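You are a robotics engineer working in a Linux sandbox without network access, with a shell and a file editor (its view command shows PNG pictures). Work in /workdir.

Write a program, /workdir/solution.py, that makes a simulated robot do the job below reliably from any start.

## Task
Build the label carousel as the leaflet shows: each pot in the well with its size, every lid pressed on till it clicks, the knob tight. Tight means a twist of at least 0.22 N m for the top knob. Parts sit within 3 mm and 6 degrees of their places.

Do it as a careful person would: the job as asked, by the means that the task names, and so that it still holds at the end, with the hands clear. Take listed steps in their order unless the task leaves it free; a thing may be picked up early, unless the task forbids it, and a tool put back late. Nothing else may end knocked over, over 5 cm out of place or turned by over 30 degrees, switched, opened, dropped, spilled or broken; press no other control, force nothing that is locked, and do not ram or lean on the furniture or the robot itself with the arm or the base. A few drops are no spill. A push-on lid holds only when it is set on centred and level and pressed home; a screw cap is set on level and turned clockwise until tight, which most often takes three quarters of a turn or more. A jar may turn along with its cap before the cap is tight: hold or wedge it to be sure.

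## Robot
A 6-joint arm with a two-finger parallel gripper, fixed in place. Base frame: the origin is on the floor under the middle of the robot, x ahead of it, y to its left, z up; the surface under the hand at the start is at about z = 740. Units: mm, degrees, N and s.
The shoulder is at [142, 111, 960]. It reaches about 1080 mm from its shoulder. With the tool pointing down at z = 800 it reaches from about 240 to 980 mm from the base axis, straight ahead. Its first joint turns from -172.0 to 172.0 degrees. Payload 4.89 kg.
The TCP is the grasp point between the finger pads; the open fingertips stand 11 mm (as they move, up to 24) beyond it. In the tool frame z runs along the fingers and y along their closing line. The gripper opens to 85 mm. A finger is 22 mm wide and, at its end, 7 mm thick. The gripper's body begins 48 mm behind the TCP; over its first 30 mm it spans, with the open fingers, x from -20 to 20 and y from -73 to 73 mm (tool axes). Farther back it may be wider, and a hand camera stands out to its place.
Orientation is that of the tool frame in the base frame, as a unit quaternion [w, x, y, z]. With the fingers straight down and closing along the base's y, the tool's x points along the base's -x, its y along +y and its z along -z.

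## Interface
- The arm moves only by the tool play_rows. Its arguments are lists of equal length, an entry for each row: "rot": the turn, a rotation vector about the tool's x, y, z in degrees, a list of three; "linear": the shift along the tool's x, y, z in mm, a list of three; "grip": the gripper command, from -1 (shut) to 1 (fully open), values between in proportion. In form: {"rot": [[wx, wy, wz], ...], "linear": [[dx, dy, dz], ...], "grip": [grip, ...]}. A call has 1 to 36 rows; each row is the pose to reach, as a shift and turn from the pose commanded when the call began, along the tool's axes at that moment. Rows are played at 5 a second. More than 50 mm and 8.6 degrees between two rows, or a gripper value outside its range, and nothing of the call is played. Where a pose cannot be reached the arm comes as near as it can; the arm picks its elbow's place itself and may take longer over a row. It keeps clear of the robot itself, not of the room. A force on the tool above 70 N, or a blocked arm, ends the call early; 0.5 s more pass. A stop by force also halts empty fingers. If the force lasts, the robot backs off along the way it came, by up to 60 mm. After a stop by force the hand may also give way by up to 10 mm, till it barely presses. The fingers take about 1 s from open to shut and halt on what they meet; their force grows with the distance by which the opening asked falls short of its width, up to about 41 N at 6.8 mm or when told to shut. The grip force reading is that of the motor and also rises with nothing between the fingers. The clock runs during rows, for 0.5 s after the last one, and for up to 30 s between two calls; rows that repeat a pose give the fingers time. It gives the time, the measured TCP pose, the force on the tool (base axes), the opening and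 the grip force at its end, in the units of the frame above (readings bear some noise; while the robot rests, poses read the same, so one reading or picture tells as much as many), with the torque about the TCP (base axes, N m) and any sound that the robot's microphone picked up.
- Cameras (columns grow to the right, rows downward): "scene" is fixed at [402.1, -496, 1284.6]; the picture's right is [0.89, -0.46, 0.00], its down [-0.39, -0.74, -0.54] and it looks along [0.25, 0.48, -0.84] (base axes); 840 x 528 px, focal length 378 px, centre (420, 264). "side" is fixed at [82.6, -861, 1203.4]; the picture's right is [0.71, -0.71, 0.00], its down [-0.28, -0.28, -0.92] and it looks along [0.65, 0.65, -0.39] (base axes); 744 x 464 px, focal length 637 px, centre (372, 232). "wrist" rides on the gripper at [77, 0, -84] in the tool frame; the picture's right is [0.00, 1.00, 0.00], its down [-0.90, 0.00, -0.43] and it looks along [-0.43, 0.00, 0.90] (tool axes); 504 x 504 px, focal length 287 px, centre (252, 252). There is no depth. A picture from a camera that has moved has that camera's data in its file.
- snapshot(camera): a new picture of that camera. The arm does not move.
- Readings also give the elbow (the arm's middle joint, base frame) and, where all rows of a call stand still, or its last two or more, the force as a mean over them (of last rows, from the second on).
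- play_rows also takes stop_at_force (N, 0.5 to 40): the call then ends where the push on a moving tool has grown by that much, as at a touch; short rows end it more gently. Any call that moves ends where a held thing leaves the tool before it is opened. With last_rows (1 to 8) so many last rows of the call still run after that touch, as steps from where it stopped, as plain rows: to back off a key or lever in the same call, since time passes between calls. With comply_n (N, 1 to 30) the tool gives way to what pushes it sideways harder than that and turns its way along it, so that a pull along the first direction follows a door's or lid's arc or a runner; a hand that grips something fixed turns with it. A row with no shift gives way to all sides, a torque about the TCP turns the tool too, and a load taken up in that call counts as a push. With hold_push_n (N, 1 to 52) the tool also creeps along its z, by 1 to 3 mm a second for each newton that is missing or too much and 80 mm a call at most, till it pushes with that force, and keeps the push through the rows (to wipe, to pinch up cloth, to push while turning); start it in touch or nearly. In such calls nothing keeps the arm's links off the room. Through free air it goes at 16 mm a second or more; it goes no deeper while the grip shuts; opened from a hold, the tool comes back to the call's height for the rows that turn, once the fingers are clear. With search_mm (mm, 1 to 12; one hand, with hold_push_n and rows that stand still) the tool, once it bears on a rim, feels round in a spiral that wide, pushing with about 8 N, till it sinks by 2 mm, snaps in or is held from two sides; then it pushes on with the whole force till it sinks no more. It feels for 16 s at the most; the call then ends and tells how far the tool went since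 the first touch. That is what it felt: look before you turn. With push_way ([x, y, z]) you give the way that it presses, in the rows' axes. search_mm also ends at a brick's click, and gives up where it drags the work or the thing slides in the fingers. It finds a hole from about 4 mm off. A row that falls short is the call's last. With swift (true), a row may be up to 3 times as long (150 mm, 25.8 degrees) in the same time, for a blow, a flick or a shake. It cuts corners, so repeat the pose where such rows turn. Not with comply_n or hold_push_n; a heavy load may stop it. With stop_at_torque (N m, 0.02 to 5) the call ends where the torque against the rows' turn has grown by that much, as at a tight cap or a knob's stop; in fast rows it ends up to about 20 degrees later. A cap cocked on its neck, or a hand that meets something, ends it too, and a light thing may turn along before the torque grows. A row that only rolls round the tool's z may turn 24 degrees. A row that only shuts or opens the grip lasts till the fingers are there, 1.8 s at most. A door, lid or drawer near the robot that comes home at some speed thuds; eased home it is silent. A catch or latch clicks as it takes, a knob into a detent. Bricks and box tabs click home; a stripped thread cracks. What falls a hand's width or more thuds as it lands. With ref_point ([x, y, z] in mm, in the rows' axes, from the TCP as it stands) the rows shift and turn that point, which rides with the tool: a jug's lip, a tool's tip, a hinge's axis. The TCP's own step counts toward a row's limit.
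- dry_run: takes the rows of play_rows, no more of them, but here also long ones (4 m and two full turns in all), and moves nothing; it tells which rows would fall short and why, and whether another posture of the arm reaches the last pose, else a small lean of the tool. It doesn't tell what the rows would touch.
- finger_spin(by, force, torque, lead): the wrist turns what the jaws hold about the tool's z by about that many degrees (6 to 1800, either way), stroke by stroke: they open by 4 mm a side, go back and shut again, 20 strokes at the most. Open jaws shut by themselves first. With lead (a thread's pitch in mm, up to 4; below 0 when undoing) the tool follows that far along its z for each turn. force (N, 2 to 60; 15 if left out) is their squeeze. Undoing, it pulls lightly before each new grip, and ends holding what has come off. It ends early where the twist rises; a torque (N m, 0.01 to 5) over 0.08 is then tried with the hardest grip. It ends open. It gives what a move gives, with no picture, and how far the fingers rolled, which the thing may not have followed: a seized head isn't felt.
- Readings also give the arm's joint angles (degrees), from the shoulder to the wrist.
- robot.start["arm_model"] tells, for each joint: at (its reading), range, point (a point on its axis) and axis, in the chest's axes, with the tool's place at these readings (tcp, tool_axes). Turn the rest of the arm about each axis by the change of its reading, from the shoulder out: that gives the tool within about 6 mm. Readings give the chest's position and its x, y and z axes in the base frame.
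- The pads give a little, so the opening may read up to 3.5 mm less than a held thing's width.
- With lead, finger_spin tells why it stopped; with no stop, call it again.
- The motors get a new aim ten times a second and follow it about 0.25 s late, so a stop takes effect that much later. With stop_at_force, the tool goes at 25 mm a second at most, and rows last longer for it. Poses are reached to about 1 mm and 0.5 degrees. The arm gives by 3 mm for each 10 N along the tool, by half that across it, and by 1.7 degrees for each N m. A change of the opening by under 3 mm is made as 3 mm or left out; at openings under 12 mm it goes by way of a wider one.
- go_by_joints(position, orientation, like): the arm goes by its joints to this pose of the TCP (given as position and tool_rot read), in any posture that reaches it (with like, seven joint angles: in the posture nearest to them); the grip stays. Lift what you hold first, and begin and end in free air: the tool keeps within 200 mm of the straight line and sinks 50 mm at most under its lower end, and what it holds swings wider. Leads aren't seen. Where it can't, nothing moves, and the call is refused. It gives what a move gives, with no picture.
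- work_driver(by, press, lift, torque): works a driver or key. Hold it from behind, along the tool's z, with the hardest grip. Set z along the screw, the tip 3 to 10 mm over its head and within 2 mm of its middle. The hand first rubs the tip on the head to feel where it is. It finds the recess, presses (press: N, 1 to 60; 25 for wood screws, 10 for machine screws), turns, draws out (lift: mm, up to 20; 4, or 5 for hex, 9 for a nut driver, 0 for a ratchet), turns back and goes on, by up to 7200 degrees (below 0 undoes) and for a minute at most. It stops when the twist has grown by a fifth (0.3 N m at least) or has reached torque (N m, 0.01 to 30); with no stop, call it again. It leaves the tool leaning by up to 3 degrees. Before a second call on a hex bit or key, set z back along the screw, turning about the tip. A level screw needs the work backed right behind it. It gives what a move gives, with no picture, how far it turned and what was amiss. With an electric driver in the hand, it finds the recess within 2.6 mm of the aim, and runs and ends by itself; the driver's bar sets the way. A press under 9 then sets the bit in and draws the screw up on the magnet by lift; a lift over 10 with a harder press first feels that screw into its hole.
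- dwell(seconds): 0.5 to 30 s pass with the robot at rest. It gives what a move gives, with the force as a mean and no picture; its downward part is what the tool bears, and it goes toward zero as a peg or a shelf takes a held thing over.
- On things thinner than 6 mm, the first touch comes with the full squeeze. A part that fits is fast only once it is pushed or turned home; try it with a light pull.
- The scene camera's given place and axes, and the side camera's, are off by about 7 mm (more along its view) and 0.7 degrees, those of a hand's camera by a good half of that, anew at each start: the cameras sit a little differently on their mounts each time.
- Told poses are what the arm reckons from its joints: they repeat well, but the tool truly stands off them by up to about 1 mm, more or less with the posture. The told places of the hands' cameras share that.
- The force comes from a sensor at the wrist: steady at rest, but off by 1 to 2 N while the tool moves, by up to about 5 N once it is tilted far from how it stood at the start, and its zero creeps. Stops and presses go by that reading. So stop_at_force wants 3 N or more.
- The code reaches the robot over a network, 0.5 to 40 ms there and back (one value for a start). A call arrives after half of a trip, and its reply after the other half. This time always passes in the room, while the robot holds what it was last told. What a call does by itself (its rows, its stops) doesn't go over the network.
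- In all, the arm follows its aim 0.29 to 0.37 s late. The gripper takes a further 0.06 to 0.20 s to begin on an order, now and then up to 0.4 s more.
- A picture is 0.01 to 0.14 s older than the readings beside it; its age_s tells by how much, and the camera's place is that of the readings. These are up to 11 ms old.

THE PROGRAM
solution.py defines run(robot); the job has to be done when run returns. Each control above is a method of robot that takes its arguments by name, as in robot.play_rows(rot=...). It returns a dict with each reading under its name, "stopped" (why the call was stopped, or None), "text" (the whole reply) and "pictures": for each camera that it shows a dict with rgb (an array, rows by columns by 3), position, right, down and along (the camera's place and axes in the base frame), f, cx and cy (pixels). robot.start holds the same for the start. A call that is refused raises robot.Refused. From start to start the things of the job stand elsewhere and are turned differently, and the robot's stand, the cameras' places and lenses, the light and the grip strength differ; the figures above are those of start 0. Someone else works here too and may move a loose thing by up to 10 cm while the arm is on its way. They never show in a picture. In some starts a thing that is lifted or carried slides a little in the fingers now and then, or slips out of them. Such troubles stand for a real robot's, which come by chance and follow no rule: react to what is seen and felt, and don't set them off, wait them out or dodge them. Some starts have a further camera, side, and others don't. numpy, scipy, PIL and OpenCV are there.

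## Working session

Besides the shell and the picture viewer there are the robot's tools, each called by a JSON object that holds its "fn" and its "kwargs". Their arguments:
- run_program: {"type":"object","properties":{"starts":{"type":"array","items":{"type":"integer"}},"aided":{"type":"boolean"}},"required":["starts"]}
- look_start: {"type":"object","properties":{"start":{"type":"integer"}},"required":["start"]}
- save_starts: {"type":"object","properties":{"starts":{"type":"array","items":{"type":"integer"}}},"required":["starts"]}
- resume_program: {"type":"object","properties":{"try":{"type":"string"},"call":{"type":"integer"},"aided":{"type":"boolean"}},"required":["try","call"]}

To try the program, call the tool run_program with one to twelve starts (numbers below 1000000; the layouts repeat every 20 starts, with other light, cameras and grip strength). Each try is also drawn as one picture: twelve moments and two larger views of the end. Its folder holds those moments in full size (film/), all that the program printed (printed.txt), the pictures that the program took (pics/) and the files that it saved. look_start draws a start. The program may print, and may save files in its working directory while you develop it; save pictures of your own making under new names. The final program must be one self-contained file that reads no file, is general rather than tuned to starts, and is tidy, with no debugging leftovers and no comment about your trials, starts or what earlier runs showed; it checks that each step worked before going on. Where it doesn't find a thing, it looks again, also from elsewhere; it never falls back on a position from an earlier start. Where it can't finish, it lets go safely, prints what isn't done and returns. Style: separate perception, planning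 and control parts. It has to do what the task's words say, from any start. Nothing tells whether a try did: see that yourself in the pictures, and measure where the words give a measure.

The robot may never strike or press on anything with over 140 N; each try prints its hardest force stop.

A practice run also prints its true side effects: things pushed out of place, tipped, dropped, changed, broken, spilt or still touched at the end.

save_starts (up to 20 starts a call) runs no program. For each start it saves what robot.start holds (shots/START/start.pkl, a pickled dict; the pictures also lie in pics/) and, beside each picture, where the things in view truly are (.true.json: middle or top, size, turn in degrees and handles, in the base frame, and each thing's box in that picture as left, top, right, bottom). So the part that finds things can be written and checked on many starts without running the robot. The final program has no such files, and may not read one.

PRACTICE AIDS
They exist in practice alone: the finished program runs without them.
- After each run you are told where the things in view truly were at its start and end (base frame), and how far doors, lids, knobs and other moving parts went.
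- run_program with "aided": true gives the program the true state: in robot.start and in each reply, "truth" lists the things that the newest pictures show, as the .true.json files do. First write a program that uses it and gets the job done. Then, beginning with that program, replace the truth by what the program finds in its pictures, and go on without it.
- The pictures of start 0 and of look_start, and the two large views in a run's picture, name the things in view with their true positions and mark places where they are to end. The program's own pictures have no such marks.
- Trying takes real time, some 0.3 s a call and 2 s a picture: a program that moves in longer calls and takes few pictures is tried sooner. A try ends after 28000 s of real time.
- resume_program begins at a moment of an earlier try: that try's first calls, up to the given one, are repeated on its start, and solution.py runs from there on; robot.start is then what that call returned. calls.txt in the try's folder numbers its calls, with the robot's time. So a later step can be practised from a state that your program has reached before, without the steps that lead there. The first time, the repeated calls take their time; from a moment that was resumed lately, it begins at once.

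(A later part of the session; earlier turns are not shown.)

```bash
cd /workdir; ls; ls runs | tail -5; wc -l src/*.py; cat dev/build.sh; cat src/a_head.py
```

```text
__pycache__
dev
pics
runs
shots
solution.py
src
start0
tmp
019_start25
020_start21
020_start23
020_start26
020_start28
  141 src/a_head.py
  400 src/b_perception.py
  275 src/b_world.py
  192 src/c_planning.py
  115 src/d_control.py
  416 src/e_job.py
 1539 total
#!/bin/bash
# build.sh [final | extra python line]
cd /workdir
cat src/a_head.py <(echo) src/b_perception.py src/b_world.py src/c_planning.py src/d_control.py src/e_job.py > tmp/clean.py
if [ "$1" = final ]; then cp tmp/clean.py solution.py; else cat tmp/clean.py dev/trace.py > solution.py; [ -n "$1" ] && echo "$1" >> solution.py; fi
python -m py_compile solution.py && wc -l tmp/clean.py
"""Builds the label carousel in the order of its leaflet.

Lengths are in mm, angles in degrees, forces in N. The pose of a part is the array
[x, y, z, turn, tilt about x, tilt about y] of the middle of its underside, in the base frame.
The pose of the hand is that of its TCP, with z up along the fingers and x away from its camera.

    PERCEPTION  finds the parts in pictures by fitting their outlines
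    PLANNING    chooses views, grasps and routes
    CONTROL     moves the arm and feels
    THE JOB     takes the leaflet's steps and checks each of them
"""
from collections import namedtuple
from copy import copy
from dataclasses import dataclass
from functools import partial

import cv2
import numpy as np
from scipy.optimize import least_squares
from scipy.spatial.transform import Rotation

# ======================================================================================
# THE KIT AND THE HAND
# ======================================================================================

TABLE_Z = 740.0
TRAY_FLOOR, TRAY_RIM, TRAY_HALF_SIZE = 4.0, 10.0, (124.0, 130.0)

# Wells counter-clockwise; a pot's band has the colour of the well with its size.
LOWER_WELLS = ("red", "yellow", "green", "blue")
UPPER_WELLS = ("teal", "orange", "purple", "pink")
# colour: hue, half width of its range of hues, saturation
COLOURS = {"red": (2, 14, 0.76), "orange": (24, 11, 0.85), "yellow": (48, 12, 0.85), "green": (128, 26, 0.55),
           "teal": (182, 20, 0.70), "blue": (221, 18, 0.73), "purple": (268, 24, 0.56), "pink": (340, 18, 0.42),
           "brass": (41, 14, 0.72)}

PLATE_RADIUS, WELL_CIRCLE, WELL_RADIUS, WELL_DEPTH = 85.0, 56.0, 27.2, 8.0
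FOOT_PLATE, TIER_PLATE = 14.0, 4.0
# Heights on the post, from the underside of the foot.
TIER_SEAT, COLLAR_SEAT, KNOB_SEAT, THREAD_START, STUD_TOP = 65.5, 109.5, 118.0, 123.4, 128.0
LID_SEAT = 29.0
THREAD_PITCH = 1.25

# radius: where the fingers take it; grip_height: of the fingertips over its underside;
# slack: of the open fingers on each side; squeeze: opening asked below its width
Kind = namedtuple("Kind", "name radius height grip_height slack squeeze")
POT = Kind("pot", 23.0, 36.0, 16.0, 7.0, 6.0)
LID = Kind("lid", 26.5, 10.0, 2.8, 5.0, 6.5)
TIER = Kind("tier", 13.5, 44.0, 18.0, 9.0, 12.0)
COLLAR = Kind("collar", 13.5, 9.0, 2.6, 7.0, 6.5)
KNOB = Kind("knob", 17.2, 23.0, 5.0, 7.0, 8.0)

BAND_BOTTOM, BAND_TOP = 4.0, 26.2
# How far a part that has fallen is pitched from upright. Its pose is then that of the spot that it rests on;
# a pot on its side rests on the middle of its band, with its mouth towards -x.
UPRIGHT, ON_SIDE, UPSIDE_DOWN = 0.0, 90.0, 180.0

FULL_OPENING = 85.0
POINTING_DOWN = np.diag([-1.0, 1.0, -1.0])
AHEAD, UP = np.array([1.0, 0.0, 0.0]), np.array([0.0, 0.0, 1.0])


def unit(angle):
    """The level unit vector(s) at an azimuth."""
    a = np.radians(angle)
    return np.stack([np.cos(a), np.sin(a), np.zeros_like(a)], axis=-1)


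def azimuth(vector):
    return float(np.degrees(np.arctan2(vector[1], vector[0])))


def wrap(angle, period=360.0):
    return (angle + period / 2) % period - period / 2


def level_distance(a, b):
    return float(np.hypot(a[0] - b[0], a[1] - b[1]))


def turn_by(vector):
    """The rotation matrix of a rotation vector."""
    return cv2.Rodrigues(np.radians(np.asarray(vector, float)))[0]


def turn_vector(matrix):
    return Rotation.from_matrix(matrix).as_rotvec(degrees=True)


def pose_at(point, turn=0.0):
    return np.array([*point[:3], turn, 0.0, 0.0], float)


def axes_of(pose):
    return turn_by([pose[4], pose[5], 0]) @ turn_by([0, 0, pose[3]])


def pose_from(point, axes):
    swing = np.cross(UP, axes[:, 2])
    sine = np.linalg.norm(swing)
    tilt = swing * np.degrees(np.arctan2(sine, axes[2, 2])) / max(sine, 1e-9)
    return np.array([*point, azimuth(turn_by(-tilt) @ axes[:, 0]), tilt[0], tilt[1]])


def compose(frame, pose):
    """A pose that is given in a frame, in the axes in which that frame is given."""
    axes = axes_of(frame)
    return pose_from(frame[:3] + axes @ pose[:3], axes @ axes_of(pose))


def inverse(pose):
    axes = axes_of(pose).T
    return pose_from(-axes @ pose[:3], axes)


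def raised(pose, by):
    return pose + np.array([0.0, 0.0, by, 0.0, 0.0, 0.0])


def turned_to(pose, turn):
    return np.array([*pose[:3], turn, *pose[4:]])


def pitched(pose, by):
    return compose(pose, np.array([0.0, 0.0, 0.0, 0.0, 0.0, by]))


def tilt_of(pose):
    return float(np.hypot(pose[4], pose[5]))


def well_offset(index):
    """The middle of a well in the axes of its plate."""
    return WELL_CIRCLE * unit(45.0 + 90.0 * index)


def fingertip_depth(opening):
    """How far the fingertips stand beyond the TCP; they swing on links."""
    return 11.2 + 0.93 * (np.sqrt(57.15 ** 2 - (opening / 2 - 5.0) ** 2) - 43.1)
```

```bash
cd /workdir; cat src/b_perception.py
```

```text
# ======================================================================================
# PERCEPTION
# ======================================================================================

ALL_ROUND, NEAR_SIDE, FAR_SIDE = 0, 1, -1
FAINTEST_EDGE = 0.07
FAIR_SUPPORT, GOOD_SUPPORT = 0.5, 0.68

# An upright cylinder that hides what lies behind it and is in the fingers' way.
Solid = namedtuple("Solid", "x y radius bottom top")
Sighting = namedtuple("Sighting", "pose support")
Match = namedtuple("Match", "index pixels normals expected")


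class Outline:
    """Points on the edges that a part shows, each with the ways out of the part and along the edge.

    Across each edge one channel of the picture falls.
    """

    def __init__(self, *edges):
        self.points, self.outward, self.along, self.falling, self.side, self.channel = (
            np.concatenate(column) for column in zip(*edges))

    @staticmethod
    def edge(points, outward, axis, falling, side, channel):
        outward, falling = np.broadcast_to(outward, points.shape), np.broadcast_to(falling, points.shape)
        return (points, outward, np.cross(axis, outward), falling,
                np.full(len(points), side), np.full(len(points), channel, dtype="U8"))

    @staticmethod
    def ring(radius, height, channel, fall=1, side=ALL_ROUND, centre=(0.0, 0.0, 0.0), count=48):
        """A level circle; the channel falls outward (fall=1) or inward (fall=-1)."""
        outward = unit((np.arange(count) + 0.5) * 360.0 / count)
        return Outline.edge(centre + radius * outward + height * UP, outward, UP, fall * outward, side, channel)


def pot_outlines(colour):
    def band(bottom, top):
        return (Outline.ring(22.85, bottom, colour, 1, NEAR_SIDE, count=64),
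                Outline.ring(22.9, top, colour, -1, NEAR_SIDE, count=64))

    outward = np.roll(unit(np.arange(0.0, 360.0, 6.0)), 1, axis=1)
    lying_band = [Outline.edge(POT.radius * (UP + outward) + (BAND_TOP - BAND_BOTTOM) / 2 * way, outward, AHEAD, way,
                               NEAR_SIDE, colour) for way in (AHEAD, -AHEAD)]
    return {UPRIGHT: Outline(*band(BAND_BOTTOM, BAND_TOP), Outline.ring(22.0, 35.2, "light", -1, NEAR_SIDE)),
            UPSIDE_DOWN: Outline(*band(POT.height - BAND_TOP, POT.height - BAND_BOTTOM)),
            ON_SIDE: Outline(*lying_band)}


def wells_outline(colours, plate):
    rings = []
    for index, colour in enumerate(colours):
        rings += [Outline.ring(27.5, plate + 7.2, colour, 1, ALL_ROUND, well_offset(index)),
                  Outline.ring(26.7, plate, colour, 1, NEAR_SIDE, well_offset(index))]
    return Outline(*rings)


def tray_outline(count=24):
    sides = []
    for outward, (half_depth, half_width) in zip(unit(np.arange(4) * 90.0), 2 * [TRAY_HALF_SIZE, TRAY_HALF_SIZE[::-1]]):
        along = np.linspace(-0.92, 0.92, count)[:, None] * half_width * np.cross(UP, outward)
        sides.append(Outline.edge(half_depth * outward + along + TRAY_RIM * UP, outward, UP, -outward, ALL_ROUND, "light"))
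    return Outline(*sides)


def disc_outline(plate):
    return Outline(Outline.ring(PLATE_RADIUS, plate - 2.0, "light", -1, count=40))


LID_OUTLINES = {
    UPRIGHT: Outline(Outline.ring(25.9, 9.7, "light", 1, FAR_SIDE, count=64), Outline.ring(17.6, 10.5, "light", -1),
                     Outline.ring(25.7, -0.3, "light", 1, NEAR_SIDE, count=32)),
    UPSIDE_DOWN: Outline(Outline.ring(26.2, 10.0, "light"), Outline.ring(23.8, 10.0, "light", -1),
                         Outline.ring(17.6, 1.0, "light", -1, FAR_SIDE, count=96))}
COLLAR_OUTLINE = Outline(Outline.ring(13.5, 9.0, "brass"), Outline.ring(4.5, 9.0, "brass", -1, NEAR_SIDE, count=20))
KNOB_OUTLINE = Outline(Outline.ring(17.0, 21.0, "light", -1, FAR_SIDE, count=64),
                       Outline.ring(17.0, 2.0, "light", -1, NEAR_SIDE, count=64))
FOOT_OUTLINE = wells_outline(LOWER_WELLS, FOOT_PLATE)
TIER_OUTLINE = wells_outline(UPPER_WELLS, TIER_PLATE)
TRAY_OUTLINE = tray_outline()


class Lens:
    """What the program learns of a camera: its colour cast and how it truly sits on its mount."""

    def __init__(self):
        self.gains = None
        self.mount = np.zeros(6)


def neutral_gains(rgb):
    """Gains that make the greater part of a picture (table, walls) a middle grey."""
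    pixels = rgb[::4, ::4].reshape(-1, 3).astype(np.float32) + 1.0
    brightness = pixels.mean(axis=1, keepdims=True)
    lit = brightness[:, 0] >= np.percentile(brightness, 35)
    return 0.5 / (np.median(pixels[lit] / brightness[lit], axis=0) * np.median(brightness[lit]))


def camera_pose(data):
    """The told place and axes of the camera that took a picture."""
    axes = Rotation.from_matrix(np.array([data["right"], data["down"], data["along"]]).T).as_matrix()
    return np.array(data["position"], float), axes


class Picture:
    def __init__(self, data, lens, on_hand=None, opening=None):
        """For the hand camera, on_hand is its place and axes in the hand's frame."""
        self.raw, self.lens, self.on_hand, self.opening = data["rgb"], lens, on_hand, opening
        self.told_eye, self.told_axes = camera_pose(data)
        self.focal, self.centre = float(data["f"]), np.array([data["cx"], data["cy"]]) - 0.5
        self.size = np.array(self.raw.shape[1::-1])
        self._images = {}

    def in_hand(self):
        """The same picture, with the hand's frame in place of the base frame."""
        twin = copy(self)
        twin.told_eye, twin.told_axes = self.on_hand
        return twin

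    def hand_pose(self):
        axes = self.told_axes @ self.on_hand[1].T
        return pose_from(self.told_eye - axes @ self.on_hand[0], axes)

    def camera(self):
        mount = self.lens.mount
        return self.told_eye + self.told_axes @ mount[:3], self.told_axes @ turn_by(mount[3:])

    def project(self, points):
        eye, axes = self.camera()
        local = (points - eye.astype(points.dtype)) @ axes.astype(points.dtype)
        return local[..., :2] / np.maximum(local[..., 2:], 1.0) * self.focal + self.centre.astype(points.dtype)

    def on_level(self, pixels, z):
        """Where the rays of these pixels meet a level plane."""
        eye, axes = self.camera()
        rays = np.column_stack([(pixels - self.centre) / self.focal, np.ones(len(pixels))]) @ axes.T
        return eye + rays * (z - eye[2]) / np.minimum(rays[:, 2:], -1e-3)

    def image(self, name):
        """A channel: "light", "ambient", "hsv", "free" or the amount of one of the COLOURS."""
        if name not in self._images:
            self._images[name] = self._make_image(name)
        return self._images[name]

    def _make_image(self, name):
        if name == "free":
            return self._free_of_hand()
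        if name == "ambient":
            return cv2.GaussianBlur(self.image("hsv")[..., 2], (0, 0), 2.5) + 0.1
        if name in COLOURS:
            hue, saturation, value = cv2.split(self.image("hsv"))
            middle, width, _ = COLOURS[name]
            return saturation * value * np.clip(2.0 - 1.3 * np.abs(wrap(hue - middle)) / width, 0.0, 1.0)
        gains = neutral_gains(self.raw) if self.lens.gains is None else self.lens.gains
        rgb = cv2.GaussianBlur(self.raw.astype(np.float32), (0, 0), 0.6) * gains.astype(np.float32)
        return rgb.mean(axis=2) if name == "light" else cv2.cvtColor(rgb, cv2.COLOR_RGB2HSV)

    def _free_of_hand(self):
        free = np.ones(self.raw.shape[:2], np.uint8)
        if self.on_hand is not None:
            half, tip = self.opening / 2, -fingertip_depth(self.opening)
            pad = [(x, y, z) for x in (-12.0, 12.0) for y, z in
                   ((half - 0.5, tip - 1), (half + 8.5, tip - 1), (half - 0.5, tip + 40), (half + 17, tip + 36))]
            links = [(x, y, z) for x in (-20.0, 20.0) for y, z in
                     ((half + 3, tip + 40), (half + 30, tip + 36), (5.0, 68.0), (75.0, 68.0))]
            palm = [(x, y, z) for x in (-33.0, 30.0) for y in (0.0, 45.0) for z in (58.0, 80.0)]
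            for corners in (pad, links, palm):
                for side in (1, -1):
                    pixels = self.in_hand().project(np.array(corners) * [1, side, 1])
                    cv2.fillConvexPoly(free, cv2.convexHull(np.round(pixels).astype(np.int32)), 0)
        free[:3] = free[-3:] = free[:, :3] = free[:, -3:] = 0
        return free

    def sample(self, name, pixels, interpolation=cv2.INTER_LINEAR):
        """Values of a channel at a table (rows x columns x 2) of pixel positions."""
        return cv2.remap(self.image(name), pixels.astype(np.float32), None, interpolation)

    def is_free(self, pixels):
        return self.sample("free", pixels, cv2.INTER_NEAREST) > 0


def hidden(points, eye, solids):
    """Which points lie behind one of the solids, seen from an eye above them; a solid's own rim shows."""
    result = np.zeros(points.shape[:-1], bool)
    ray = eye - points
    run = np.maximum(ray[..., 0] ** 2 + ray[..., 1] ** 2, 1e-9)
    for solid in solids:
        first = np.maximum((solid.bottom - points[..., 2]) / ray[..., 2], 0.0)
        last = (solid.top - 2.5 - points[..., 2]) / ray[..., 2]
        dx, dy = solid.x - points[..., 0], solid.y - points[..., 1]
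        nearest = np.clip((dx * ray[..., 0] + dy * ray[..., 1]) / run, first, last)
        miss = np.hypot(nearest * ray[..., 0] - dx, nearest * ray[..., 1] - dy)
        result |= (last > first) & (miss < solid.radius - 0.8)
    return result


def facing(outline, points, outward, eye):
    """Which points of an outline lie on the side of the part on which they show."""
    ray = eye - points
    return (outline.side == ALL_ROUND) | (outline.side * np.sum(ray * outward, axis=-1) > 0)


def contrast_scores(picture, outline, places, turn=0.0, solids=(), stride=1):
    """For the upright part at each place, how well the picture shows its edges: 1 at best."""
    eye, _ = picture.camera()
    axes = turn_by([0, 0, turn])
    total, seen, wanted = np.zeros((3, len(places)))
    places = places.astype(np.float32)[:, None]
    step = np.linalg.norm(places - eye, axis=-1, keepdims=True).astype(np.float32) * (2.0 / picture.focal)
    for name in np.unique(outline.channel):
        index = np.flatnonzero(outline.channel == name)[::stride]
        outward = (outline.outward[index] @ axes.T).astype(np.float32)
        points = places + (outline.points[index] @ axes.T).astype(np.float32)
        across = step * (outline.falling[index] @ axes.T).astype(np.float32)
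        high, low = picture.project(points - across), picture.project(points + across)
        towards = np.sum((eye.astype(np.float32) - points) * outward, axis=-1)
        shown = (outline.side[index] == ALL_ROUND) | (outline.side[index] * towards > 0)
        shown &= ~hidden(points, eye, solids)
        usable = shown & picture.is_free(low)
        contrast = (picture.sample(name, high) - picture.sample(name, low)) / (picture.sample("ambient", high) + 1e-3)
        total += np.sum(np.clip(contrast / 0.2, -1.0, 1.0) * usable, axis=1)
        seen += usable.sum(axis=1)
        wanted += shown.sum(axis=1)
    return total / np.maximum(np.maximum(seen, 0.7 * wanted), 0.2 * len(outline.points) / stride)


def likely_places(picture, outline, z, count, near=None, within=400.0, apart=15.0):
    """The places on a level at which the picture best shows the upright part."""
    height = outline.points[:, 2].mean()
    columns, rows = np.meshgrid(np.arange(0, picture.size[0], 2.5), np.arange(0, picture.size[1], 2.5))
    places = picture.on_level(np.column_stack([columns.ravel(), rows.ravel()]), z + height) - height * UP
    centre = picture.camera()[0] if near is None else near
    places = places[np.hypot(*(places - centre[:3])[:, :2].T) < within]
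    if len(places) == 0:
        return []
    chunks = np.array_split(places, len(places) // 20000 + 1)
    rough = np.concatenate([contrast_scores(picture, outline, chunk, stride=5) for chunk in chunks])
    places = places[np.argsort(-rough)[:2500]]
    scores = contrast_scores(picture, outline, places)
    found = []
    while len(found) < count and scores.max() > 0.25:
        found.append(places[np.argmax(scores)])
        scores[np.hypot(*(places - found[-1])[:, :2].T) < apart] = -1.0
    return found


def match_edges(picture, outline, pose, reach, solids):
    """Looks for each visible point's edge along its normal, up to reach pixels away."""
    eye, _ = picture.camera()
    axes = axes_of(pose)
    points, outward = pose[:3] + outline.points @ axes.T, outline.outward @ axes.T
    pixels = picture.project(points)
    along, falling = (picture.project(points + 0.1 * way @ axes.T) - pixels for way in (outline.along, outline.falling))
    normals = along[:, ::-1] * [1, -1] / np.maximum(np.linalg.norm(along, axis=1, keepdims=True), 1e-9)
    normals *= np.sign(np.sum(normals * falling, axis=1, keepdims=True))
    shown = facing(outline, points, outward, eye) & ~hidden(points, eye, solids)
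    usable = shown & picture.is_free(pixels[:, None] + normals[:, None] * [[-2.0], [2.0]]).all(axis=1)

    offsets = np.arange(-reach - 1.5, reach + 1.51, 0.5)
    lines = pixels[:, None] + normals[:, None] * offsets[:, None]
    profiles = np.zeros(lines.shape[:2])
    for name in np.unique(outline.channel):
        profiles[outline.channel == name] = picture.sample(name, lines[outline.channel == name])
    drop = (profiles[:, :-4] - profiles[:, 4:]) / (picture.sample("ambient", pixels[:, None]) + 1e-3)
    before, here, after, offsets = drop[:, :-2], drop[:, 1:-1], drop[:, 2:], offsets[3:-3]
    peaks = (here >= before) & (here > after) & (here > FAINTEST_EDGE) & picture.is_free(lines[:, 3:-3])
    merit = peaks * np.minimum(here, 0.5) / (1.0 + (offsets / reach) ** 2)
    index = np.flatnonzero(usable & peaks.any(axis=1))
    best = merit[index].argmax(axis=1)
    before, here, after = before[index, best], here[index, best], after[index, best]
    shift = offsets[best] + 0.25 * (before - after) / (before - 2 * here + after)
    expected = max(usable.sum(), 0.5 * shown.sum(), 0.12 * len(shown))
    return Match(index, pixels[index] + normals[index] * shift[:, None], normals[index], expected)


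def edge_errors(picture, outline, pose, match):
    pixels = picture.project(pose[:3] + outline.points[match.index] @ axes_of(pose).T)
    return np.sum((pixels - match.pixels) * match.normals, axis=1)


def fit(pictures, outline, pose, spread, solids=(), reaches=(5, 3, 2), mount_spread=np.zeros(6)):
    """Fits a pose to the edges in the pictures.

    spread tells how far each number of the pose may be off (0: it is known). With mount_spread the
    camera's mount is fitted as well. The support is the share of the outline that was found.
    """
    lens = pictures[0].lens
    start, spread = np.r_[pose, lens.mount], np.r_[spread, mount_spread]
    free = spread > 0

    def unpack(steps):
        values = start.copy()
        values[free] += steps * spread[free]
        lens.mount = values[6:]
        return values[:6]

    def errors(steps, matches):
        trial = unpack(steps)
        return np.concatenate([edge_errors(p, outline, trial, m) for p, m in zip(pictures, matches)])

    def robust_errors(steps, matches, scale):
        e = errors(steps, matches)
        return np.r_[np.sign(e) * scale * np.sqrt(np.log1p((e / scale) ** 2)), steps]

    steps = np.zeros(free.sum())
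    for reach in reaches:
        matches = [match_edges(p, outline, unpack(steps), reach, solids) for p in pictures]
        steps = least_squares(robust_errors, steps, args=(matches, 0.3 * reach), method="lm", max_nfev=150,
                              xtol=1e-4, ftol=1e-4).x
    support = np.sum(np.abs(errors(steps, matches)) < 1.2) / sum(m.expected for m in matches)
    return Sighting(unpack(steps), float(support))


def on_pot_wall(picture, base, axes, heights):
    """Pixels of the side of a pot that is turned to the camera, as a column."""
    outward = unit(np.arange(0.0, 360.0, 6.0)) @ axes.T
    points = base + POT.radius * outward + heights[:, None, None] * axes[:, 2]
    ray, pixels = picture.camera()[0] - points, picture.project(points)
    shown = np.sum(ray * outward, axis=-1) > 0.12 * np.linalg.norm(ray, axis=-1)
    return pixels[shown & picture.is_free(pixels)][:, None]


def on_rings(picture, middle, axes, radii):
    """Pixels of circles round an axis, as a column."""
    pixels = picture.project(middle + np.array(radii)[:, None, None] * (unit(np.arange(0.0, 360.0, 15.0)) @ axes.T))
    return pixels[picture.is_free(pixels)][:, None]


def is_right_way_round(picture, base, axes):
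    """Whether the end of a pot that the camera sees is dark with labels if it is the mouth, and else plain grey.

    Where neither end shows, only an upright pot is believed in.
    """
    ray = picture.camera()[0] - base - POT.height / 2 * axes[:, 2]
    towards = ray @ axes[:, 2] / np.linalg.norm(ray)
    end = on_rings(picture, base + POT.height * (towards > 0) * axes[:, 2], axes, (4.0, 8.0, 12.0, 16.0))
    wall = on_pot_wall(picture, base, axes, np.array([29.0, 31.0, 33.0] if towards > 0 else [0.5, 1.5, 2.5]))
    if abs(towards) < 0.25 or min(len(end), len(wall)) < 20:
        return axes[2, 2] > 0.7
    dark = np.percentile(picture.sample("light", end), 25) < 0.75 * np.median(picture.sample("light", wall))
    return dark if towards > 0 else not dark and np.median(picture.sample("hsv", end)[..., 1]) < 0.35


def has_white_rim(picture, pose):
    """Whether a lid's rim is brighter than what shows through its window."""
    rim, window = (on_rings(picture, compose(pose, pose_at(LID.height * UP))[:3], axes_of(pose), radii)
                   for radii in ((21.0, 23.0), (5.0, 10.0)))
    return (min(len(rim), len(window)) > 0
            and np.median(picture.sample("light", rim)) > 1.03 * np.median(picture.sample("light", window)))


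def band_colour(picture, base, axes):
    """The name of the colour of a pot's band, or None where too little of it shows."""
    pixels = on_pot_wall(picture, base, axes, np.arange(10.0, 25.0, 2.0))
    if len(pixels) == 0:
        return None
    hsv = picture.sample("hsv", pixels, cv2.INTER_NEAREST)[:, 0]
    hsv = hsv[(hsv[:, 1] > 0.25) & (hsv[:, 2] > 0.08)]
    if len(hsv) < 20:
        return None
    middle = azimuth(unit(hsv[:, 0]).sum(axis=0))
    hue, saturation = middle + np.median(wrap(hsv[:, 0] - middle)), np.percentile(hsv[:, 1], 65)

    def difference(name):
        return np.hypot(wrap(hue - COLOURS[name][0]) / COLOURS[name][1], (saturation - COLOURS[name][2]) / 0.25)
    return min(LOWER_WELLS + UPPER_WELLS, key=difference)


def best_turned(picture, outline, places, turns, blockers=lambda pose: ()):
    """The pose near one of the places at which the picture best shows an outline that is not round, or None."""
    best, best_score = None, 0.18
    shifts = 4.0 * np.array([(x, y, 0) for x in range(-2, 3) for y in range(-2, 3)])
    for place in places:
        for turn in turns:
            scores = contrast_scores(picture, outline, place + shifts, turn, blockers(pose_at(place, turn)), 2)
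            if scores.max() > best_score:
                best, best_score = pose_at(place + shifts[scores.argmax()], wrap(turn)), scores.max()
    return best


def likely_lying_poses(picture, outline, colour, z):
    """For each patch of a colour, the two opposite poses of a pot on its side that match it best."""
    coloured = (picture.image(colour) > 0.2 * picture.image("ambient")).astype(np.uint8)
    _, _, sizes, middles = cv2.connectedComponentsWithStats(cv2.morphologyEx(coloured, cv2.MORPH_CLOSE, np.ones((5, 5))))
    areas = sizes[1:, cv2.CC_STAT_AREA]
    places = picture.on_level(middles[1:][(areas > 150) & (areas > 0.1 * areas.max(initial=0))], z + 40.0) - 40.0 * UP
    poses = [best_turned(picture, outline, [place], np.arange(0.0, 180.0, 10.0)) for place in places]
    return [turned_to(pose, pose[3] + turn) for pose in poses if pose is not None for turn in (0.0, 180.0)]


def find_plate(picture, outline, plate, z, near=None, within=400.0, blockers=lambda pose: ()):
    """The best sighting of the foot or the tier: its disc gives the place, its wells the turn."""
    places = likely_places(picture, disc_outline(plate), z, 6, near, within, apart=25.0)
    best = best_turned(picture, outline, places, np.arange(0.0, 360.0, 5.0), blockers)
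    if best is None:
        return None
    return fit([picture], outline, best, (8, 8, 4, 5, 0, 0), blockers(best), reaches=(6, 4, 2, 2))
```

```bash
cd /workdir; cat src/b_world.py
```

```text
def cylinder(pose, radius, bottom, top, offset=(0.0, 0.0, 0.0)):
    """The solid round a piece of a part, which may be tilted."""
    x, y, z = pose[:3] + axes_of(pose) @ (np.asarray(offset) + (bottom + top) / 2 * UP)
    half = (top - bottom) / 2 + radius * np.sin(np.radians(min(tilt_of(pose), 90.0)))
    return Solid(x, y, radius, z - half, z + half)


def plate_solids(pose, plate):
    return [cylinder(pose, PLATE_RADIUS, 0.0, plate)] + [
        cylinder(pose, WELL_RADIUS, plate, plate + WELL_DEPTH, well_offset(index)) for index in range(4)]


def foot_solids(pose):
    return plate_solids(pose, FOOT_PLATE) + [cylinder(pose, 12.5, 0.0, TIER_SEAT), cylinder(pose, 6.0, 0.0, STUD_TOP)]


@dataclass(eq=False)
class Part:
    kind: Kind
    outlines: dict           # for each way in which it can rest
    colour: str = ""
    pose: np.ndarray = None  # where it was last seen or felt
    upset: float = UPRIGHT
    sure: bool = False       # it has not been missed there since
    seat: np.ndarray = None  # its pose in the foot's frame, once it is built in

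    def __str__(self):
        return f"{self.colour} {self.kind.name}".strip()

    @property
    def outline(self):
        return self.outlines[self.upset]

    @property
    def height(self):
        return 2 * self.kind.radius if self.upset == ON_SIDE else self.kind.height

    @property
    def has_turn(self):
        return self.kind is TIER or self.upset == ON_SIDE

    def own_frame(self, pose):
        """The middle of the part's own underside and its own axes, however it rests."""
        base = {UPRIGHT: 0.0 * UP, UPSIDE_DOWN: self.height * UP,
                ON_SIDE: (BAND_BOTTOM + BAND_TOP) / 2 * AHEAD + self.kind.radius * UP}[self.upset]
        return pose[:3] + axes_of(pose) @ base, axes_of(pose) @ turn_by([0, -self.upset, 0])

    def solids(self, pose):
        body = [cylinder(pose, self.kind.radius + 6.0 * (self.upset == ON_SIDE), 0.0, self.height)]
        return body + plate_solids(pose, TIER_PLATE) if self.kind is TIER else body

    def spread(self, level, height=0.0, tilt=0.0):
        """How far its pose may be off, for a fit."""
        return level, level, height, level * self.has_turn, tilt, tilt


class Bench:
    """Where the things are, as far as the pictures have shown."""

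    def __init__(self):
        self.foot = None
        self.lid_tray = None
        self.pots = {colour: Part(POT, pot_outlines(colour), colour) for colour in LOWER_WELLS + UPPER_WELLS}
        self.lids = [Part(LID, LID_OUTLINES) for _ in self.pots]
        self.tier = Part(TIER, {UPRIGHT: TIER_OUTLINE})
        self.collar = Part(COLLAR, {UPRIGHT: COLLAR_OUTLINE})
        self.knob = Part(KNOB, {UPRIGHT: KNOB_OUTLINE})
        self.parts = [self.tier, *self.pots.values(), *self.lids, self.collar, self.knob]

    @property
    def table(self):
        return self.foot[2]

    def loose(self):
        return [part for part in self.parts if part.seat is None]

    def carousel_solids(self, foot, without=None):
        built = [part for part in self.parts if part.seat is not None and part is not without]
        return foot_solids(foot) + [solid for part in built for solid in part.solids(compose(foot, part.seat))]

    def solids(self, without=None, sure_only=False):
        known = [part for part in self.loose() if part.pose is not None and part is not without]
        return self.carousel_solids(self.foot, without) + [
            solid for part in known if part.sure or not sure_only for solid in part.solids(part.pose)]

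    def obstacles(self, without=None):
        if self.lid_tray is None:
            return self.solids(without)
        rim = self.lid_tray[:3] + (TRAY_OUTLINE.points - 2.5 * TRAY_OUTLINE.outward) @ axes_of(self.lid_tray).T
        return self.solids(without) + [Solid(x, y, 3.0, self.table, z + 2.0) for x, y, z in rim]

    def move_foot(self, pose):
        self.foot = pose
        for part in self.parts:
            if part.seat is not None:
                part.pose = compose(pose, part.seat)

    def top_plate(self):
        """Outline, thickness and height over the table of the carousel's uppermost plate."""
        if self.tier.seat is None:
            return FOOT_OUTLINE, FOOT_PLATE, 0.0
        return TIER_OUTLINE, TIER_PLATE, self.tier.seat[2]

    def track_carousel(self, picture):
        """Follows a small shift of the carousel; False if it does not show where it stood."""
        outline, _, height = self.top_plate()
        sighting = fit([picture], outline, raised(self.foot, height), (2, 2, 0, 2, 0, 0), self.solids(sure_only=True))
        if sighting.support < 0.45:
            return False
        if level_distance(sighting.pose, self.foot) > 1.0 or abs(wrap(sighting.pose[3] - self.foot[3])) > 0.8:
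            self.move_foot(raised(sighting.pose, -height))
        return True

    def search_carousel(self, picture):
        outline, plate, height = self.top_plate()
        sighting = find_plate(picture, outline, plate, self.table + height, self.foot, 250.0,
                              lambda pose: self.carousel_solids(raised(pose, -height)))
        if sighting is None or sighting.support < FAIR_SUPPORT:
            return False
        self.move_foot(pose_at([*sighting.pose[:2], self.table], sighting.pose[3]))
        return True

    def shown_share(self, picture, part, pose):
        """How much of its outline a part at this pose would show in the picture."""
        eye, axes = picture.camera()[0], axes_of(pose)
        points = pose[:3] + part.outline.points @ axes.T
        points = points[facing(part.outline, points, part.outline.outward @ axes.T, eye)]
        if len(points) == 0:
            return 0.0
        free = picture.is_free(picture.project(points)[:, None])[:, 0]
        return np.mean(free & ~hidden(points, eye, self.solids(part, sure_only=True)))

    def in_view(self, picture, part):
        """Whether a part would show well in the picture if it were where it was last seen."""
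        eye = picture.camera()[0]
        if part.kind is POT and level_distance(eye, part.pose) < 0.22 * (eye[2] - part.pose[2]):
            return False
        return self.shown_share(picture, part, part.pose) > 0.65

    def update(self, picture):
        """Checks the loose parts in view, and looks for those that are missing."""
        for part in self.loose():
            if part.pose is not None and self.in_view(picture, part):
                sighting = fit([picture], part.outline, part.pose, part.spread(3), self.solids(part, sure_only=True))
                part.sure = sighting.support > FAIR_SUPPORT and self.is_plausible(picture, part, sighting.pose)
                if part.sure:
                    part.pose = sighting.pose
        for part in sorted(self.loose(), key=lambda part: part.pose is not None):
            if not part.sure and part.upset == UPRIGHT:
                sighting = self.search(picture, part, [self.table + TRAY_FLOOR * (part.kind is not TIER)])
                if sighting is not None:
                    part.pose, part.sure = sighting.pose, True

    def search(self, picture, part, levels, height=2.0, tilt=0.0):
        """Looks for a part anywhere on these levels; it may be off them by a height and a tilt."""
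        if part.kind is TIER:
            found = [find_plate(picture, TIER_OUTLINE, TIER_PLATE, z) for z in levels]
            poses = [sighting.pose for sighting in found if sighting is not None]
        elif part.upset == ON_SIDE:
            poses = [pose for z in levels for pose in likely_lying_poses(picture, part.outline, part.colour, z)]
        else:
            poses = [pose_at(place) for z in levels for place in likely_places(picture, part.outline, z, 12)]
        solids = self.solids(part, sure_only=True)
        sightings = [fit([picture], part.outline, pose, part.spread(5, height, tilt), solids, (4, 3, 2))
                     for pose in poses if part.kind is POT or not self.is_explained(picture, part, pose)]
        return max((s for s in sightings if s.support > GOOD_SUPPORT and self.is_plausible(picture, part, s.pose)),
                   key=lambda s: s.support, default=None)

    def search_fallen(self, picture, part):
        """Looks for a part that may rest on other things, tilted, on its side or upside down."""
        levels = self.table + np.array([2.0, 16.0, 28.0, 42.0, 54.0, 72.0, 84.0, 100.0, 112.0])
        found = {}
        for part.upset in part.outlines:
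            sighting = self.search(picture, part, levels, 7.0, 10.0)
            if sighting is not None:
                found[part.upset] = sighting
        part.upset = max(found, key=lambda upset: found[upset].support, default=UPRIGHT)
        if found:
            part.pose, part.sure = found[part.upset].pose, True

    def is_explained(self, picture, part, pose):
        """Whether another part shows at that spot of the picture and could be mistaken for this one."""
        alike = (POT, LID) if part.kind is KNOB else (part.kind,)
        eye, top = picture.camera()[0], raised(pose, part.height)[:3]
        ray = (top - eye) / np.linalg.norm(top - eye)
        return any(np.linalg.norm(np.cross(raised(other.pose, other.height)[:3] - eye, ray)) < 0.8 * other.kind.radius
                   for other in self.parts if other is not part and other.sure and other.kind in alike)

    def is_plausible(self, picture, part, pose):
        middle = raised(pose, part.height / 2)
        if pose[2] < self.table - 6.0 or any(
                level_distance(middle, solid) < solid.radius and solid.bottom < middle[2] < solid.top - 6.0
                for solid in self.carousel_solids(self.foot, part)):
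            return False
        if part.kind is POT:
            frame = part.own_frame(pose)
            return band_colour(picture, *frame) == part.colour and is_right_way_round(picture, *frame)
        if part.kind is LID and not has_white_rim(picture, pose):
            return False
        return self.shown_share(picture, part, pose) > 0.4 and not self.is_explained(picture, part, pose)

    def find_lid_tray(self, picture):
        contents = [part.pose for part in self.lids + [self.collar] if part.sure]
        if len(contents) < 5:
            return
        middle = np.median(contents, axis=0)
        sightings = [fit([picture], TRAY_OUTLINE, pose_at([*middle[:2], self.table], self.foot[3] + turn),
                         (8, 8, 0, 5, 0, 0), reaches=(10, 5, 2)) for turn in (-8, 0, 8)]
        best = max(sightings, key=lambda s: s.support)
        if best.support > GOOD_SUPPORT:
            self.lid_tray = best.pose

    def settled(self, pose):
        """A fitted pose, put flat on the table or a tray's floor if it is all but there."""
        if tilt_of(pose) > 4.0:
            return pose
        level = min((self.table, self.table + TRAY_FLOOR), key=lambda z: abs(z - pose[2]))
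        return pose_at([*pose[:2], level if abs(level - pose[2]) < 2.5 else pose[2]], pose[3])

    def measure(self, pictures, part):
        """Fits a loose part to pictures from different places; False if they do not agree on it."""
        solids = self.solids(part, sure_only=True)
        pose = fit(pictures, part.outline, part.pose, part.spread(4, 4, 5), solids, (8, 4, 2)).pose
        sighting = fit(pictures, part.outline, self.settled(pose), part.spread(2), solids, (3, 2))
        latest = fit(pictures[-1:], part.outline, sighting.pose, part.spread(1), solids, (2,))
        part.sure = latest.support > FAIR_SUPPORT and (
            part.kind is not POT or is_right_way_round(pictures[-1], *part.own_frame(latest.pose)))
        if part.sure:
            part.pose = latest.pose
        return part.sure


def pose_in_hand(picture, part, expected):
    """Fits a held part: it can slide along the pads and pitch between them."""
    spread = (5, 0.4, 5, 2 * part.has_turn, 0.5, 6)
    return fit([picture.in_hand()], part.outline, expected, spread, reaches=(12, 6, 3, 2))


def shift_in_picture(picture, outline, before, after):
    """By how many pixels an outline has moved between two poses."""
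    first, second = (picture.project(pose[:3] + outline.points @ axes_of(pose).T) for pose in (before, after))
    return float(np.linalg.norm(second - first, axis=1).mean())


class Eyes:
    """Takes the pictures."""

    def __init__(self, robot):
        self.robot = robot
        self.lenses = {name: Lens() for name in robot.start["pictures"]}
        self.mounts = []

    def fixed_pictures(self):
        for name in self.lenses:
            if name != "wrist":
                yield Picture(self.robot.snapshot(camera=name)["pictures"][name], self.lenses[name])

    def hand_picture(self, hand, opening):
        data = self.robot.snapshot(camera="wrist")["pictures"]["wrist"]
        eye, axes = camera_pose(data)
        self.mounts.append(axes_of(hand).T @ np.column_stack([axes, eye - hand[:3]]))
        mount = np.mean(self.mounts, axis=0)
        return Picture(data, self.lenses["wrist"], (mount[:, 3], Rotation.from_matrix(mount[:, :3]).as_matrix()), opening)

    def forget_calibration(self):
        self.lenses["wrist"] = Lens()

    def calibrate(self, pictures, foot):
        """Learns the hand camera's colour cast and true mount from pictures of the foot."""
        lens = self.lenses["wrist"]
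        lens.gains = np.median([neutral_gains(picture.raw) for picture in pictures], axis=0)
        return fit(pictures, FOOT_OUTLINE, foot, (10, 10, 2, 5, 0, 0), foot_solids(foot), (12, 8, 4, 2, 2),
                   mount_spread=(4, 4, 4, 0.7, 0.7, 0.7))
```

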